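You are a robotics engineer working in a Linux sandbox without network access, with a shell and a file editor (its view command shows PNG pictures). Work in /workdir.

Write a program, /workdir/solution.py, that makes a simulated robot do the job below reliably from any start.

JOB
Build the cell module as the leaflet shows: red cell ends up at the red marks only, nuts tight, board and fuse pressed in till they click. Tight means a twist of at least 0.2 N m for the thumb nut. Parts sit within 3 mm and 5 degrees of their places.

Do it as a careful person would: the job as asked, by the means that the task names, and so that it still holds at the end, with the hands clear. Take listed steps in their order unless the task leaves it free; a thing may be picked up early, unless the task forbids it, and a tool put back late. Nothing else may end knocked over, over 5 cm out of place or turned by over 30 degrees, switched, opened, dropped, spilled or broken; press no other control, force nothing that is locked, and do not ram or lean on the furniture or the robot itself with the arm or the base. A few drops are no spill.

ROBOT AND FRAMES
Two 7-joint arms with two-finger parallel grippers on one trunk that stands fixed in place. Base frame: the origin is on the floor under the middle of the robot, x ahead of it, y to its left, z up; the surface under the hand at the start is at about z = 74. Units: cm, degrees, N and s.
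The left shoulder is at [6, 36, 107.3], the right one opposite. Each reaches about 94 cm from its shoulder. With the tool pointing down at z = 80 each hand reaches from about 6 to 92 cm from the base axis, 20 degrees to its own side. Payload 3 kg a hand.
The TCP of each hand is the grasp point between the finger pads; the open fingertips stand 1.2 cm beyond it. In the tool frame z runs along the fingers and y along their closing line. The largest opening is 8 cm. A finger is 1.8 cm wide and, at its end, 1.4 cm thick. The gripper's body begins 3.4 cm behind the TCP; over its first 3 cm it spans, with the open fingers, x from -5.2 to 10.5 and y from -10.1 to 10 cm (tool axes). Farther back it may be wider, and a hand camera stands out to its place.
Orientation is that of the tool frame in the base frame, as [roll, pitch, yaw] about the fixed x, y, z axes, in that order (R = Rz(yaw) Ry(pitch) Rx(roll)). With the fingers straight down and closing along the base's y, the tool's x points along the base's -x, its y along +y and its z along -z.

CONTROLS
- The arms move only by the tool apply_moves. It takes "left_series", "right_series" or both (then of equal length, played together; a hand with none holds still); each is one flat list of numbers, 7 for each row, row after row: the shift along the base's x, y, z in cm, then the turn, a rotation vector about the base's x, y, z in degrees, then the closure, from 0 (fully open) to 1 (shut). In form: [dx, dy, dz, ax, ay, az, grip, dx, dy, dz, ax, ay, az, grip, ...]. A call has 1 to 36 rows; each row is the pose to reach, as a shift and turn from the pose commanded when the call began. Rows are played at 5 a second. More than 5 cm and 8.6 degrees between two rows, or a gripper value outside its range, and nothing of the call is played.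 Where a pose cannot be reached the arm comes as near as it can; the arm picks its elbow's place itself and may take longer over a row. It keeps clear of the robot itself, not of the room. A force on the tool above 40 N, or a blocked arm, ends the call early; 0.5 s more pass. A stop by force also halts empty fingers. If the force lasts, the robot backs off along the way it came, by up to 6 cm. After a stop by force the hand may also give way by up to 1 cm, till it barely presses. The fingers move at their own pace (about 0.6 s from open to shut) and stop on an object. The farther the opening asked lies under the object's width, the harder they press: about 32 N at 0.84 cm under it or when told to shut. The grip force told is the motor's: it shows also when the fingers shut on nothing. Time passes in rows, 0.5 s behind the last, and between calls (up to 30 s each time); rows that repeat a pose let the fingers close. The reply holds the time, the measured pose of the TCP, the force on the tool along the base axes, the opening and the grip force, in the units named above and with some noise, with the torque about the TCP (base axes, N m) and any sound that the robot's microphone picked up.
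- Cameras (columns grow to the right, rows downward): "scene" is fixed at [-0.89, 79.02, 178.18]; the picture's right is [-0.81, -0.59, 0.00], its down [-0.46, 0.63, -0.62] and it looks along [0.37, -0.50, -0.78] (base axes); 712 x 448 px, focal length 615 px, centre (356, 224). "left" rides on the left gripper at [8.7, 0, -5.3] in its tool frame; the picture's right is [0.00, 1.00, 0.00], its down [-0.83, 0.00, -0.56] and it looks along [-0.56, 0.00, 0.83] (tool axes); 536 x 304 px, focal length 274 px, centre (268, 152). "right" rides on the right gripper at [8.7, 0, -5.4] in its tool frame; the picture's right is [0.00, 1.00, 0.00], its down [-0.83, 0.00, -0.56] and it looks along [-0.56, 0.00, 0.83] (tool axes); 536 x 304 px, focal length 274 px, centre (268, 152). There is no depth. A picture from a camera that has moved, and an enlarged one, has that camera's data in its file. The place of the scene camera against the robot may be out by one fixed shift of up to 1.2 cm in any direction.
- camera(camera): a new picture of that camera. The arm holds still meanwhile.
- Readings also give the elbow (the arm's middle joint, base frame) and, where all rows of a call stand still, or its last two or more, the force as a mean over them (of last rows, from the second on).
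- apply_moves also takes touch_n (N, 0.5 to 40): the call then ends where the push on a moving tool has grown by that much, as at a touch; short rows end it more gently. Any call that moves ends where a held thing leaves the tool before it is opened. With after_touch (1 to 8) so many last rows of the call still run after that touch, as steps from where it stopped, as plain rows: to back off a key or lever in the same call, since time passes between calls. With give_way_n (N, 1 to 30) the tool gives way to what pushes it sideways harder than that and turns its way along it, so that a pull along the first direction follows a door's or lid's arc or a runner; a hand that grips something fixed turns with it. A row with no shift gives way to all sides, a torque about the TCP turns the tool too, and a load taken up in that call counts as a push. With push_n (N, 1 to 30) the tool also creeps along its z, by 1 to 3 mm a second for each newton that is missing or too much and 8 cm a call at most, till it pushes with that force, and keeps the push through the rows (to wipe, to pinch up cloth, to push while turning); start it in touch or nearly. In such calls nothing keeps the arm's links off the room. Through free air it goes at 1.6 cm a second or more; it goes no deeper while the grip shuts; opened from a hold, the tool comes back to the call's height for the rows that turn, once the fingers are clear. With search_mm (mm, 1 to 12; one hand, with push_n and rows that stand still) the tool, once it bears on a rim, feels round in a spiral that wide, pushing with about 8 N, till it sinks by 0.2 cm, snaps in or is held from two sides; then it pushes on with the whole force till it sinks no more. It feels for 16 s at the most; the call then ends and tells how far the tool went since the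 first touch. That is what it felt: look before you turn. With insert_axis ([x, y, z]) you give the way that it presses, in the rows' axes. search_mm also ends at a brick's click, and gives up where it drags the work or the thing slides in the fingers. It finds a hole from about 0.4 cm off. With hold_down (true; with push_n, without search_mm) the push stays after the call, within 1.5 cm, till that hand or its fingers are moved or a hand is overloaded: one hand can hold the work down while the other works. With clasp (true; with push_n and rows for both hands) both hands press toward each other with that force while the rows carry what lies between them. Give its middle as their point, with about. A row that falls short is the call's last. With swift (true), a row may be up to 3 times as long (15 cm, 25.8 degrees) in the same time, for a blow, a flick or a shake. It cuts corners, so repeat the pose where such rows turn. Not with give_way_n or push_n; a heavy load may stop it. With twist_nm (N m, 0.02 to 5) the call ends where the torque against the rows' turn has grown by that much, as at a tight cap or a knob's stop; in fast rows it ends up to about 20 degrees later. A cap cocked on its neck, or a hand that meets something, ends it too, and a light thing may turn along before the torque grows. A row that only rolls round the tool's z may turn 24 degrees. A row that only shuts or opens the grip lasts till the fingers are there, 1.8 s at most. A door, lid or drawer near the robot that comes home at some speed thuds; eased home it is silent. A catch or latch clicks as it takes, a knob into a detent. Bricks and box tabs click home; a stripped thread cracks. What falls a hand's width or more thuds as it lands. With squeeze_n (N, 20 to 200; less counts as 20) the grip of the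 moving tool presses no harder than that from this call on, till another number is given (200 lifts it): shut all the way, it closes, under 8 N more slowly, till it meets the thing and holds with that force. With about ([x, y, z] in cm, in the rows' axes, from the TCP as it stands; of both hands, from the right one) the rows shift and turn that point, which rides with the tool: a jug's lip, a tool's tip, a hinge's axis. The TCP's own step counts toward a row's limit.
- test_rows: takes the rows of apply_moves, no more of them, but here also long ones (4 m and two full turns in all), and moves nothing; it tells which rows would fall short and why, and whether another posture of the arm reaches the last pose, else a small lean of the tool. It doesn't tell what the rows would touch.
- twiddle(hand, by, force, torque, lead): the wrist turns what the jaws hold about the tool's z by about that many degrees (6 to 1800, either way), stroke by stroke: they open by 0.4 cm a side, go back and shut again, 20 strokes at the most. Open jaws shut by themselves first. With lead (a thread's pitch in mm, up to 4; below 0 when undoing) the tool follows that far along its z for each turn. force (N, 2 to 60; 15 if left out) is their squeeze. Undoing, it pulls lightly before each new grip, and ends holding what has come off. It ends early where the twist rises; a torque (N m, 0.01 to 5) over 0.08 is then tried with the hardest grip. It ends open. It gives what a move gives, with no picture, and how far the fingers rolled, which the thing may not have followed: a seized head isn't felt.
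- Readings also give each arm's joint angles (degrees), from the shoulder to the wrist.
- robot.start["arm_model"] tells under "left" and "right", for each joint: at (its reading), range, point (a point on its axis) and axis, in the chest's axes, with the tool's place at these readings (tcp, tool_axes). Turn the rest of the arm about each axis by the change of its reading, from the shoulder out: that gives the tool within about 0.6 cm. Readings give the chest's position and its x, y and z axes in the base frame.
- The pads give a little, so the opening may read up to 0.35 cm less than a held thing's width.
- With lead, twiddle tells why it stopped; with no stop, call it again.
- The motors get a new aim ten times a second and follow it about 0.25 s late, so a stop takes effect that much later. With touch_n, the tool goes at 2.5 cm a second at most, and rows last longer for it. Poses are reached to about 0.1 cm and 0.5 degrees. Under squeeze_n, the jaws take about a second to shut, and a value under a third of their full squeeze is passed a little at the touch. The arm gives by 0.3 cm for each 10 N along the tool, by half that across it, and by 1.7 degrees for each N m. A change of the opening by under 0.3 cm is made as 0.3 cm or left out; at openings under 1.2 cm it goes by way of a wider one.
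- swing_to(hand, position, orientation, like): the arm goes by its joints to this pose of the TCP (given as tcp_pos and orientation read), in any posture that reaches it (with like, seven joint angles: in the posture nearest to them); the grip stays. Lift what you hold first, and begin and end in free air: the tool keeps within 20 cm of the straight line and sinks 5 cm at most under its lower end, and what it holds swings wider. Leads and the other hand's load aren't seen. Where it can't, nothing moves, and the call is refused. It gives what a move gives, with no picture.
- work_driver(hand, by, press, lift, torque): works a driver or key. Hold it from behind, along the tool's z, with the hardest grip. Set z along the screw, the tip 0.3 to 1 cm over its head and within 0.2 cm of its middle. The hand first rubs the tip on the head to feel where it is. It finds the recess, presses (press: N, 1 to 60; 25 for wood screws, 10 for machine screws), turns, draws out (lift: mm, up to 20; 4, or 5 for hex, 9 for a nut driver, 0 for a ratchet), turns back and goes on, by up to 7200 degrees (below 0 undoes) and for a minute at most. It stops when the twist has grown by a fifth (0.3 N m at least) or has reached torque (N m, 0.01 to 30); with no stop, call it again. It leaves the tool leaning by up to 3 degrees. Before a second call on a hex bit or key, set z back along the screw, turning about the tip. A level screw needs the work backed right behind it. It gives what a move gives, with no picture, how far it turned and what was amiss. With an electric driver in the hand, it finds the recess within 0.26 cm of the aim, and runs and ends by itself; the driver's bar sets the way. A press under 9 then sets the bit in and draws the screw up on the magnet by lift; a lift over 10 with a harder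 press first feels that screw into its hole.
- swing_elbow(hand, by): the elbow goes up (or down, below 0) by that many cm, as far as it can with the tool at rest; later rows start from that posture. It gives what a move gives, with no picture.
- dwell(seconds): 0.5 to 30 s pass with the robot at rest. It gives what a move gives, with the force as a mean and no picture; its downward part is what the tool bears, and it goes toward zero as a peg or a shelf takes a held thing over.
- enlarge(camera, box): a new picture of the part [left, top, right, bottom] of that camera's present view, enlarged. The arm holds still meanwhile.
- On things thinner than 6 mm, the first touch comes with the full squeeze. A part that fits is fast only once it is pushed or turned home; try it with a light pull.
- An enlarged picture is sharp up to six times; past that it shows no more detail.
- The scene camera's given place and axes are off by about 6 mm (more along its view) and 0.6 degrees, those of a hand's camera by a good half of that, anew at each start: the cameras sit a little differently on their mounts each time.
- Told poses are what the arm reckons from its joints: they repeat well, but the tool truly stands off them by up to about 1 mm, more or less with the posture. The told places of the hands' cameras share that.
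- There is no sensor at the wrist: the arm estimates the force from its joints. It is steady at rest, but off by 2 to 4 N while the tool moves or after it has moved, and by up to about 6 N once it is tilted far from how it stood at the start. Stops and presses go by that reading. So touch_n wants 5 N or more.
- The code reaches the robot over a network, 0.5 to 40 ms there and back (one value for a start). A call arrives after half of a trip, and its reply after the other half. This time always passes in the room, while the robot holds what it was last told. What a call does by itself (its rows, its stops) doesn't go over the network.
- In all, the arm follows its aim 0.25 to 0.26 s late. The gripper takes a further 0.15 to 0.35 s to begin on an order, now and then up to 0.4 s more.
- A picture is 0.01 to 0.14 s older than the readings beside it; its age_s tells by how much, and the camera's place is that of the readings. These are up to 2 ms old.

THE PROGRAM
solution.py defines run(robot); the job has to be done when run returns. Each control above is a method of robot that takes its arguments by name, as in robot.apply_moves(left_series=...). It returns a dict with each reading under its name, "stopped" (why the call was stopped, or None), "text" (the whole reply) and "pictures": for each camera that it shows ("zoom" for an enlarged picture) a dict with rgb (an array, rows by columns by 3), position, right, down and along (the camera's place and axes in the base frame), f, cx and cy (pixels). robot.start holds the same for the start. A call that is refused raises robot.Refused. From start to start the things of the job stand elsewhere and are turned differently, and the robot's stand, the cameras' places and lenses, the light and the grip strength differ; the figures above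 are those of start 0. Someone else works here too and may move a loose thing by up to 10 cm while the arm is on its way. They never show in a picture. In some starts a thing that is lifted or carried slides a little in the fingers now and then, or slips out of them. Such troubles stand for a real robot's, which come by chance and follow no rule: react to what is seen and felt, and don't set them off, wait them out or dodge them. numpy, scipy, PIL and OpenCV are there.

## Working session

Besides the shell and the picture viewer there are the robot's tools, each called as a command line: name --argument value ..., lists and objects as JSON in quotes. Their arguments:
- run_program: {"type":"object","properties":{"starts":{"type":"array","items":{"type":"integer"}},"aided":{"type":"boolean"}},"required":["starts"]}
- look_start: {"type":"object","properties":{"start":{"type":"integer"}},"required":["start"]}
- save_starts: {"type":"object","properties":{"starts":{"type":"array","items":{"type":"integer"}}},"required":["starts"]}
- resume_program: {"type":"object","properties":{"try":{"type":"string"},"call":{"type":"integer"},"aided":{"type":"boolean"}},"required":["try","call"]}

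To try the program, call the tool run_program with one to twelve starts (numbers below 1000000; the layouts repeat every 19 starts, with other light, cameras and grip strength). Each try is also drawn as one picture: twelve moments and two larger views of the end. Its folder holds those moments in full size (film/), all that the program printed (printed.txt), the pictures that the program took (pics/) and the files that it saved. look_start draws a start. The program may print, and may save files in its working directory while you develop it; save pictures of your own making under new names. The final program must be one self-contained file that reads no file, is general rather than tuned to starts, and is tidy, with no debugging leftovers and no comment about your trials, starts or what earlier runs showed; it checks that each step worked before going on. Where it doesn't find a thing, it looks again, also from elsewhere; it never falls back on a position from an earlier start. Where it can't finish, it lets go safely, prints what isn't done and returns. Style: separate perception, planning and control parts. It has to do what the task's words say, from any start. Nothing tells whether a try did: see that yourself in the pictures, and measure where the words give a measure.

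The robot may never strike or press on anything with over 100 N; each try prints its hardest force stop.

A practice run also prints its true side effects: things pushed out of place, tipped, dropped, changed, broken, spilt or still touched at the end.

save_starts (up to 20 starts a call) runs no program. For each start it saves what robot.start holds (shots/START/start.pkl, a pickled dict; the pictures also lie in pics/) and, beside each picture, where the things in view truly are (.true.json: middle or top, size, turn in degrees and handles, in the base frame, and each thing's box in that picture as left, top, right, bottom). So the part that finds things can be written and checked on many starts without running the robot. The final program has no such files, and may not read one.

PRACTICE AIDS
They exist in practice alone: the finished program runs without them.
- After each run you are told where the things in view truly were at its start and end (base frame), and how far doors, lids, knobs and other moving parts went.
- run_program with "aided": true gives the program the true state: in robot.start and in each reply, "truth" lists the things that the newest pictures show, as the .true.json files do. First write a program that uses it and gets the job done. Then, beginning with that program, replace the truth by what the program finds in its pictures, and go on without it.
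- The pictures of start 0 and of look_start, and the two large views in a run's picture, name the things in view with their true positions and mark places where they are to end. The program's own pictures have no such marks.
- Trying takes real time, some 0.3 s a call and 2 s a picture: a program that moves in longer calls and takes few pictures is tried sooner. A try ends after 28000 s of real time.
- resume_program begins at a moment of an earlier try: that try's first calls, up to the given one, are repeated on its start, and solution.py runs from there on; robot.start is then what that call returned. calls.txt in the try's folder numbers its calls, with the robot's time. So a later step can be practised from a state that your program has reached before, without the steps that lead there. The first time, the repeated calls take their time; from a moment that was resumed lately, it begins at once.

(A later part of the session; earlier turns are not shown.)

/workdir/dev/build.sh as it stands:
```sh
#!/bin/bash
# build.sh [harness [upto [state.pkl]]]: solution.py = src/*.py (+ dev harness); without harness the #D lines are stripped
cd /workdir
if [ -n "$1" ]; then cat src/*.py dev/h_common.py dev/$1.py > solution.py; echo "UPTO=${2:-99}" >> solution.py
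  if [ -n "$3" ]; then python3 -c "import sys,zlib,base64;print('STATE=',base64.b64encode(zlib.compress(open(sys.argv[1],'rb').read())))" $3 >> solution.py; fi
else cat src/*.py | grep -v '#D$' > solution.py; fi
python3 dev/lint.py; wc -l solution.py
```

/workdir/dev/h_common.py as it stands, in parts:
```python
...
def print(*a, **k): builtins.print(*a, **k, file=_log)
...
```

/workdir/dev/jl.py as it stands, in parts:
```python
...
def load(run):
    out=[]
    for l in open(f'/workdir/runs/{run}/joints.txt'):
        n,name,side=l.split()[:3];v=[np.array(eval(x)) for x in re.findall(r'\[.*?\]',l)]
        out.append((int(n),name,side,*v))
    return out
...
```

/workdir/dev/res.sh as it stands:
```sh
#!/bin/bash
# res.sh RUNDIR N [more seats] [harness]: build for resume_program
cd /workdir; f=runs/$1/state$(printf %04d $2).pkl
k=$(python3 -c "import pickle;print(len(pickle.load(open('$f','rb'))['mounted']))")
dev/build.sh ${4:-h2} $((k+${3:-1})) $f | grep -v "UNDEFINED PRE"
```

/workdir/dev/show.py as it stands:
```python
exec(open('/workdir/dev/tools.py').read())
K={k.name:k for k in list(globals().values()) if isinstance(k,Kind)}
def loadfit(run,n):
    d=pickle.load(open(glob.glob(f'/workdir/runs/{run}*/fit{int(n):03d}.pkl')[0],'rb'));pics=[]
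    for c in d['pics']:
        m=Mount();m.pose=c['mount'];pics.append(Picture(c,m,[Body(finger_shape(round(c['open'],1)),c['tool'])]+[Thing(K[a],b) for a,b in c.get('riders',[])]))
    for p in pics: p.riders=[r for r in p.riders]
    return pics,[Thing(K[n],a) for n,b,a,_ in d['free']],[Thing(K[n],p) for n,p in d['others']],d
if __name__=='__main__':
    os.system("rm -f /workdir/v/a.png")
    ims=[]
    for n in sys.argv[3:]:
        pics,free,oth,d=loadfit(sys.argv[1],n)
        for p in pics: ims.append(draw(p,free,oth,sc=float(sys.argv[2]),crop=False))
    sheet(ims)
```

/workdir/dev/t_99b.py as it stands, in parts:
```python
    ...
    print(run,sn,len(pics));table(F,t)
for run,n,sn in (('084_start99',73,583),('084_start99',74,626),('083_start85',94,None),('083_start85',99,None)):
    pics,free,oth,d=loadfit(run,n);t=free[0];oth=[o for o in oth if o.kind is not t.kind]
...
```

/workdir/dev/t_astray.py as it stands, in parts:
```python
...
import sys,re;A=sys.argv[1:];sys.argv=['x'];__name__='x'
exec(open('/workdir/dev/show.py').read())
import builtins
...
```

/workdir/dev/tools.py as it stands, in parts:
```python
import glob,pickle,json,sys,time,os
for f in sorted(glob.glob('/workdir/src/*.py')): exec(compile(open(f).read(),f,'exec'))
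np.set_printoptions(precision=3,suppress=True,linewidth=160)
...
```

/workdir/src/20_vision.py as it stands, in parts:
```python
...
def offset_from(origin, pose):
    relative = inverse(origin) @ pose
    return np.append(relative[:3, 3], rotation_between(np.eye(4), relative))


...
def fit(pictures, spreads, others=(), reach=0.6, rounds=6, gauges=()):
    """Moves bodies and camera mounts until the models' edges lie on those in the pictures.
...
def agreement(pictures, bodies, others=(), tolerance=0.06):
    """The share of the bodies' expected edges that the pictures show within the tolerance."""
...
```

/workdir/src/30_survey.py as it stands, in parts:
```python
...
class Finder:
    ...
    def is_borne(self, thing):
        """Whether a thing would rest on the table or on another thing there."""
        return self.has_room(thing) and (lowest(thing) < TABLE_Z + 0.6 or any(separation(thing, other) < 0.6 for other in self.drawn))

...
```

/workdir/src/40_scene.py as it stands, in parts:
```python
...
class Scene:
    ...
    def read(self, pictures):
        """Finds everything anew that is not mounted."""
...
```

```bash
cd /workdir
cat dev/h4.py; dev/res.sh 084_start99 556 3
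```

```text
exec_src=None
def PRE(job):
    global upright_grips
    kind,how=_K[FAULT[0]],FAULT[1]
    S=job.scene;thing=[t for t in S.loose if t.kind is kind][0]
    if how=='flip':
        keep=upright_grips
        def upright_grips(t):
            if t.pose[2,2]>0: return keep(t)
            h={NUT:0.0,BAR:-0.5,BOARD:-0.1}.get(t.kind,0.0)
            if t.kind is NUT: return [Grip((0,0,h),None,WIDTHS[NUT],s) for s in range(0,360,15)]
            return [Grip((x,0,h),0,WIDTHS[t.kind],s) for x in (0,2,-2) for s in (0,180)]
        ms=sorted(job.planner().handing(thing,Seat('flip',kind,BASE,turn(x=180),0)),key=lambda m:m.cost)
        upright_grips=keep
        m=next(m for m in ms if job.use(m.arm).way_to(m.stations()[0],m.opening(),then=m.stations()[1:]))
        job.still_holds(m);job.take(m);job.hand_over(m.arm,m.place,m.goal);arm=m.goal.arm
        held=[Pick(0.0,arm,arm.grip,arm.pose,arm.hold)]
        m=min(next(job.planner().clearing([thing],held)),key=lambda m:m.cost);job.deliver(m)
    else:
        m=min(next(job.planner().clearing([thing])),key=lambda m:m.cost);arm=job.use(m.arm)
        job.still_holds(m);job.take(m)
        side=np.sign(arm.reach.shoulder[1])
        goals=[shift(50,side*22,TABLE_Z+FAULT[3])@turn(x=-side*FAULT[2])@turn(z=spin)@DOWN for spin in ((90,-90) if how=='lean' else (0,180))]
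        goal=max(goals,key=lambda g:g[2,0]-abs(arm.reach.roll(g))/1000)
        arm.travel(raised(goal,10));arm.follow([goal]);arm.load=None;arm.set_opening(8.0)
        arm.follow([arm.pose@shift(z=-6),raised(arm.pose@shift(z=-6),15)]);arm.park()
    job.just_seen=[];job.failed=[]
    print('== FAULT DONE');job.recover(1)
2679 solution.py
```

resume_program --try "084_start99" --call 556 --aided true

```text
start 99: the program ran to its end; ended at 1374 s after 229 calls; force stops 0; side effects: none; picture: runs/085_start99/film.png
truly, at the start (base frame, cm): battery base middle [65.0, -2.4, 79.4], turned -86.0 degrees; battery cell middle [58.2, 27.6, 77.9], turned 97.0 degrees; battery cell middle [48.8, 22.3, 77.9], turned 144.0 degrees; battery cell middle [63.7, 24.2, 77.9], turned -169.0 degrees; battery cell middle [53.2, 26.9, 77.9], turned -122.0 degrees; battery cell middle [47.8, 30.3, 77.9], turned -75.0 degrees; battery cell middle [59.2, 19.6, 77.9], turned -28.0 degrees; battery cell middle [51.4, 9.8, 77.5], turned 142.0 degrees; battery cell middle [77.1, 31.4, 77.5], turned -56.0 degrees; battery cell middle [49.3, 18.4, 77.9], turned 113.0 degrees; battery cell middle [64.2, 20.2, 77.9], turned 160.0 degrees; battery cell middle [53.7, 23.0, 77.9], turned -153.0 degrees; battery cell middle [48.3, 26.3, 77.9], turned -106.0 degrees; battery cell middle [57.7, 31.5, 77.9], turned -59.0 degrees; long contact strip middle [43.9, -15.6, 74.7], turned -92.0 degrees; short contact strip middle [54.0, -27.7, 74.7], turned 109.0 degrees
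truly, at the end (base frame, cm): battery base middle [64.9, -2.4, 79.4], turned -86.0 degrees; battery cell middle [63.2, -5.0, 78.2], turned 71.0 degrees; battery cell middle [62.6, 2.4, 78.2], turned 130.0 degrees; battery cell middle [66.4, 5.1, 78.2], turned 60.0 degrees; battery cell middle [62.8, -0.1, 78.2], turned -101.0 degrees; battery cell middle [66.5, 2.7, 78.2], turned -29.0 degrees; battery cell middle [63.6, -9.9, 78.2], turned 117.0 degrees; battery cell middle [62.5, 4.9, 78.2], turned -77.0 degrees; battery cell middle [62.9, -2.5, 78.2], turned 103.0 degrees; battery cell middle [66.7, 0.3, 78.2], turned 136.0 degrees; battery cell middle [63.3, -7.5, 78.2], turned -179.0 degrees; battery cell middle [67.0, -4.7, 78.2], turned -132.0 degrees; battery cell middle [66.9, -2.3, 78.2], turned -79.0 degrees; long contact strip middle [63.0, -2.5, 81.8], turned -86.0 degrees; short contact strip middle [66.8, -1.0, 81.8], turned -86.0 degrees; clamp bar middle [65.0, -2.3, 83.6], turned -85.0 degrees
END call 785 real 510 recoveries 2 ['first nut']
```

```bash
cd /workdir; sed 's/np.float64//g; s/array//g; s/  */ /g' runs/085_start99/log.txt | cut -c1-210
```

```text
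== recover 1 call 556
 shares [0.93 0.86 0.79 0.8 0.95 0.79 0.69]
 loose [('clamp bar', 62.1, -27.8, 74.0, 1), ('long strip', 44.1, -15.8, 74.0, 0), ('short strip', 57.7, -26.2, 75.3, 180), ('board', 75.7, -27.8, 74.0, 0), ('fuse', 69.2, -43.0, 74.6, 94), ('nut', 50.2, -11.6,
== 13 blue strip call 583 real 25
 strange 0.0 [1] look short strip 1 share 0.72 [-0.1 0.19 0. ] [ 57.62 -26.04 75.29] 180 [0.58]
== 13 blue strip call 587 real 181
 shoved 0.0 [ 58.2 -35.3 76.08] [ 56.02 -26.57 76.08] [ 56.18 -26.88 76.09]
Looking again for the short strip, which had to be pushed free.
== recover 1 call 605
 call 611 test: right hand would fall short: row 4, 5, 6, 7, 8, 9, 10 (row 4: joint 5, 6 at its end (1 is at the shoulder); short by 2.3 cm and 6.0 degrees; another posture of the arm reaches the last pose)
 untangle [ 56.18 -26.88 97.86] [-24.2, 13.8, 46.3, 119.8, 141.2, -29.6, -50.4]
 untangle [ 56.18 -26.93 102.71] [-1.6, 7.6, 17.8, 114.0, 163.4, -33.0, -72.6]
 untangle [ 56.05 -26.96 103.39] [-2.1, 6.5, 18.0, 114.4, 164.2, -32.8, -73.3]
 untangle [ 56.03 -26.98 104.03] [-3.0, 5.8, 18.8, 114.3, 164.7, -33.0, -73.8]
 untangle [ 56.02 -26.98 104.43] [-5.0, 5.3, 20.8, 114.4, 164.7, -32.9, -73.8]
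 untangle [ 56. -26.99 104.82] [-4.7, 4.7, 20.7, 114.7, 164.0, -32.8, -73.1]
 untangle [ 55.97 -26.96 105.18] [-4.9, 4.1, 20.8, 114.8, 164.5, -32.7, -73.5]
 untangle [ 55.9 -26.97 105.54] [-6.9, 3.5, 22.7, 115.0, 164.7, -32.5, -73.7]
 untangle [ 55.88 -27. 106.17] [-8.9, 2.9, 24.9, 115.1, 164.0, -32.7, -73.1]
 untangle [ 55.9 -27.02 106.65] [-9.2, 2.3, 25.0, 114.9, 164.7, -32.8, -73.7]
 untangle [ 55.89 -27.02 106.81] [-9.9, 2.3, 25.7, 114.8, 164.7, -32.9, -73.7]
 untangle [ 55.89 -27. 106.82] [-9.9, 2.3, 25.7, 114.8, 164.7, -32.9, -73.7]
 untangle [ 55.89 -27. 106.81] [-9.9, 2.3, 25.7, 114.8, 164.7, -32.9, -73.7]
 untangle [ 55.89 -27. 106.81] [-9.9, 2.3, 25.7, 114.8, 164.7, -32.9, -73.7]
 untangle [ 55.89 -27. 106.81] [-9.9, 2.3, 25.7, 114.8, 164.7, -32.9, -73.7]
 untangle [ 55.89 -27. 106.81] [-9.9, 2.3, 25.7, 114.8, 164.7, -32.9, -73.7]
 untangle [ 55.89 -27. 106.81] [-9.9, 2.3, 25.7, 114.8, 164.7, -32.9, -73.7]
 untangle [ 55.89 -27. 106.81] [-9.9, 2.3, 25.7, 114.8, 164.7, -32.9, -73.7]
 untangle [ 55.89 -27. 106.81] [-9.9, 2.3, 25.7, 114.8, 164.7, -32.9, -73.7]
 untangle [ 55.89 -27. 106.81] [-9.9, 2.3, 25.7, 114.8, 164.7, -32.9, -73.7]
 untangle [ 56.07 -27.97 106.95] [-23.9, 2.1, 38.6, 115.1, 164.6, -32.5, -74.7]
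 untangle [ 57.19 -36.76 108.51] [-84.6, 8.0, 90.1, 114.2, 163.2, -32.8, -85.3]
 untangle [ 57.35 -38.82 109.02] [-87.9, 10.1, 91.6, 113.5, 162.2, -33.2, -87.2]
 untangle [ 57.49 -40.93 109.57] [-92.1, 10.3, 93.1, 113.1, 163.4, -32.8, -90.6]
 untangle [ 57.64 -43.02 110.08] [-93.8, 12.4, 93.3, 112.3, 161.7, -33.1, -91.9]
 untangle [ 57.84 -44.53 110.39] [-94.9, 12.6, 92.1, 111.6, 163.6, -32.6, -95.5]
 untangle [ 57.93 -45.97 110.62] [-95.6, 13.9, 91.9, 111.1, 162.4, -32.6, -96.4]
 untangle [ 58.15 -47.21 110.87] [-93.9, 14.1, 88.3, 109.6, 164.6, -33.1, -100.0]
 untangle [ 58.37 -48.39 111.07] [-93.9, 14.9, 87.6, 109.0, 163.6, -32.9, -100.1]
 untangle [ 58.51 -49.51 111.2 ] [-94.0, 15.9, 87.0, 108.4, 162.6, -32.7, -100.6]
 unwind right [-94.0, 15.9, 87.0, 108.4, 162.6, -32.7, -100.6]
 shares [0.95 0.86 0.83 0.79 0.96 0.76 0.73]
 loose [('clamp bar', 62.1, -27.7, 74.0, 0), ('long strip', 44.1, -15.8, 74.0, 0), ('short strip', 54.4, -23.7, 75.3, 180), ('board', 75.7, -27.7, 74.0, 0), ('fuse', 69.2, -43.0, 74.7, 97), ('nut', 50.3, -11.6,
== 13 blue strip call 666 real 413
 strange 0.0 [2] look short strip 1 share 0.79 [-0.08 0.11 0.02] [ 54.35 -23.59 75.32] 180 [0.54]
 gripped right 2.67 [-0.7 0. 0.7] 1 [ 2.8 90. 0. -0. -0. 0. 0. 0.5] [-0.01 -0.03 -0. ]
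 [3] hold 0.81 [ 0.01 -0. 0.21] [ 0.02 -0.69 0.05]
 taken over 2.62 2.78 [2.0, 0.7, -2.0] [1.3, 1.8, 2.4]
 unwind right [-43.6, 0.0, 26.4, 112.0, 0.4, 67.8, -17.3]
== 13 blue strip call 691 real 443
 [4] place base 2 0.93 [-0.21 -0.03 -0. 0. -0. 0.12]
 [5] hold 0.98 [-0.07 0.01 0.25] [ 0.05 -1.49 0.12]
 seat False 0.07 [-2.3, -0.4, 2.0] [0.04 0.01]
 [6] inspect 2 0.95 short strip [-0. 0.02 0.01 -0.22 0.38 -0.32]
== 14 orange strip call 714 real 455
 unwind left [9.0, -0.2, -25.9, 112.1, 0.0, 67.8, -16.9]
 strange 0.0 [7] look long strip 1 share 0.90 [-0.17 0.18 -0.04] [ 43.92 -15.63 73.96] 0 [0.7 0.7 0.75]
 gripped right 2.66 [7.7 0. 1.9] 0 [ 2.8 180. 0. 0. 0. 0. 0. 1.9] [-0.06 -0.01 -0.01]
 [8] place base 2 0.90 [ 0.04 -0.05 -0.01 -0.01 -0.01 0.04]
 [9] hold 0.47 [ 0.01 -0.02 0.05] [-0.02 0.09 0.1 ]
 [10] [11] [12] [13] [14] [15] [16] [17] hold 0.67 [-0.25 0. 0.41] [-0.01 0.85 -0.05]
 call 744 apply_moves STOP stopped in row 3 (right hand): touch | sound None
 seat True 0.34 [-0.7, 1.1, 2.5] [0.03 0.03]
 [18] inspect 2 0.86 long strip [ 0.01 0.02 0.01 0.76 0.05 -0.17]
== 15 clamp bar call 752 real 485
 strange 0.0 [19] look clamp bar 1 share 0.95 [-0.08 0.16 -0.01] [ 62. -27.59 74.01] 0 [0.65 0.65 0.73]
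 gripped right 4.75 [0. 0. 1.3] 0 [ 4.8 180. 0. 0. 0. 0. 0. 0. ] [ 0. 0.04 -0.03]
 [20] place base 2 0.91 [-0.05 -0.03 0.01 -0. 0. -0.01]
 [21] hold 0.85 [-0.05 0.01 0.06] [ 0.05 -1.05 -0. ]
 call 777 apply_moves STOP stopped in row 15 (right hand): touch | sound None
 seat True 0.09 [0.2, -0.3, 0.8] [0.05 0.05]
 [22] inspect 2 0.84 clamp bar [-0.04 0.02 -0.06 0.37 0.19 0.23]
```

```bash
cd /workdir; cat > dev/t_reg.py <<'E'
import sys,glob,pickle;SRC=sys.argv[1];sys.argv=['x'];__name__='x'
_g=glob.glob
glob.glob=lambda p:_g(p.replace('/workdir/src/','/workdir/'+SRC+'/'))
exec(open('/workdir/dev/show.py').read())
out={}
for d in sorted(_g('/workdir/runs/08[34]_*')):
    run=os.path.basename(d)
    if run in('084_start99','083_start85'): continue
    L=open(d+'/log.txt').read()
    import re
    blocks=re.findall(r'== 1[345]  (?:blue|orange|clamp).*?(?=\n==)',L,re.S)
    for b in blocks:
        for n,what in re.findall(r'\[(\d+)\]  (look|hold|inspect)',b):
            pics,free,oth,dd=loadfit(run+'/',n) if 0 else loadfit(run,n)
            if 'strip' not in free[-1].kind.name and what!='inspect': continue
            for t,f in zip(free,dd['free']): t.pose=f[1]
            try: fit(pics,{t:f[3] for t,f in zip(free,dd['free'])},oth,dd['reach'],8)
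            except Exception as e: print(run,n,e);continue
            t=next((t for t in free if t.kind.name.split()[0] in b.split('\n')[1]),free[-1]) if what=='inspect' else free[-1]
            out[run,n]=(what,t.kind.name,agreement(pics,[t],oth+free),t.pose)
pickle.dump(out,open('/tmp/reg_%s.pkl'%SRC,'wb'))
E
(python3 dev/t_reg.py src & python3 dev/t_reg.py src_bak_084; wait); cat > dev/t_reg2.py <<'E'
exec(open('/workdir/dev/tools.py').read())
a,b=(pickle.load(open('/tmp/reg_%s.pkl'%s,'rb')) for s in('src_bak_084','src'))
for key in sorted({v[:2] for v in a.values()}):
    ks=[k for k in a if a[k][:2]==key];A=np.array([a[k][2] for k in ks]);B=np.array([b[k][2] for k in ks]);D=np.abs([offset_from(a[k][3],b[k][3]) for k in ks])
    print(key,len(ks),'old',np.percentile(A,[0,10,50]).round(2),'new',np.percentile(B,[0,10,50]).round(2),'maxdiff',D.max(0).round(2))
E
python3 dev/t_reg2.py; python3 dev/show.py 085_start99 1.5 9 17
```

```text
('hold', 'long strip') 33 old [0.36 0.63 0.9 ] new [0.44 0.62 0.9 ] maxdiff [0.05 0.01 0.07 0.08 0.6  0.09]
('hold', 'short strip') 24 old [0.71 0.79 0.91] new [0.8  0.83 0.92] maxdiff [0.06 0.01 0.05 0.03 0.6  0.1 ]
('inspect', 'clamp bar') 22 old [0.81 0.84 0.86] new [0.8  0.84 0.86] maxdiff [0.   0.   0.   0.03 0.01 0.01]
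('inspect', 'long strip') 22 old [0.69 0.83 0.92] new [0.69 0.83 0.91] maxdiff [0.   0.01 0.01 0.12 0.11 0.03]
('inspect', 'short strip') 22 old [0.82 0.87 0.93] new [0.81 0.88 0.93] maxdiff [0.01 0.02 0.02 0.28 0.16 0.11]
('look', 'long strip') 33 old [0.86 0.89 0.96] new [0.86 0.88 0.95] maxdiff [0.02 0.01 0.01 0.01 0.04 0.02]
('look', 'short strip') 24 old [0.51 0.53 0.57] new [0.73 0.73 0.86] maxdiff [0.03 0.11 0.03 0.03 0.1  0.36]
```

View /workdir/v/a.png

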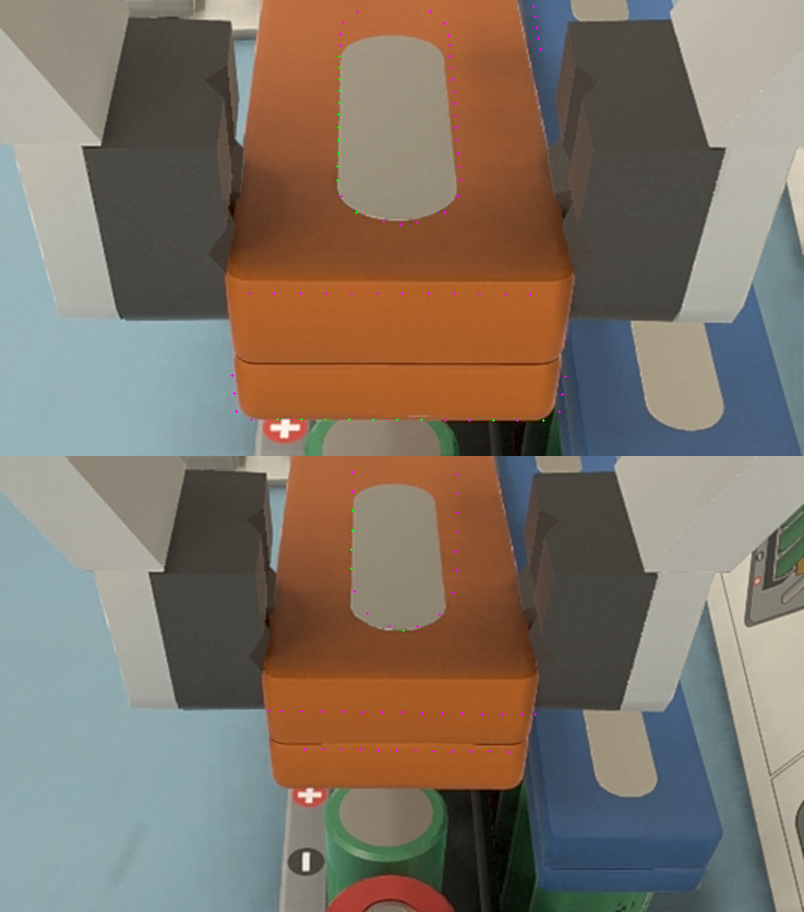

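```bash
cd /workdir; dev/build.sh; python3 dev/lint.py x; awk 'length>140' solution.py | wc -l; grep -n -E "#D|pickle|open\(" solution.py | head; cp solution.py solution_086.py
```

```text
2564 solution.py
UNUSED STATE
1
1479:    def is_open(self, scene):
2505:            for thing in [thing for thing in self.scene.loose if thing.kind is seat.kind and seat.is_open(self.scene)]:
```

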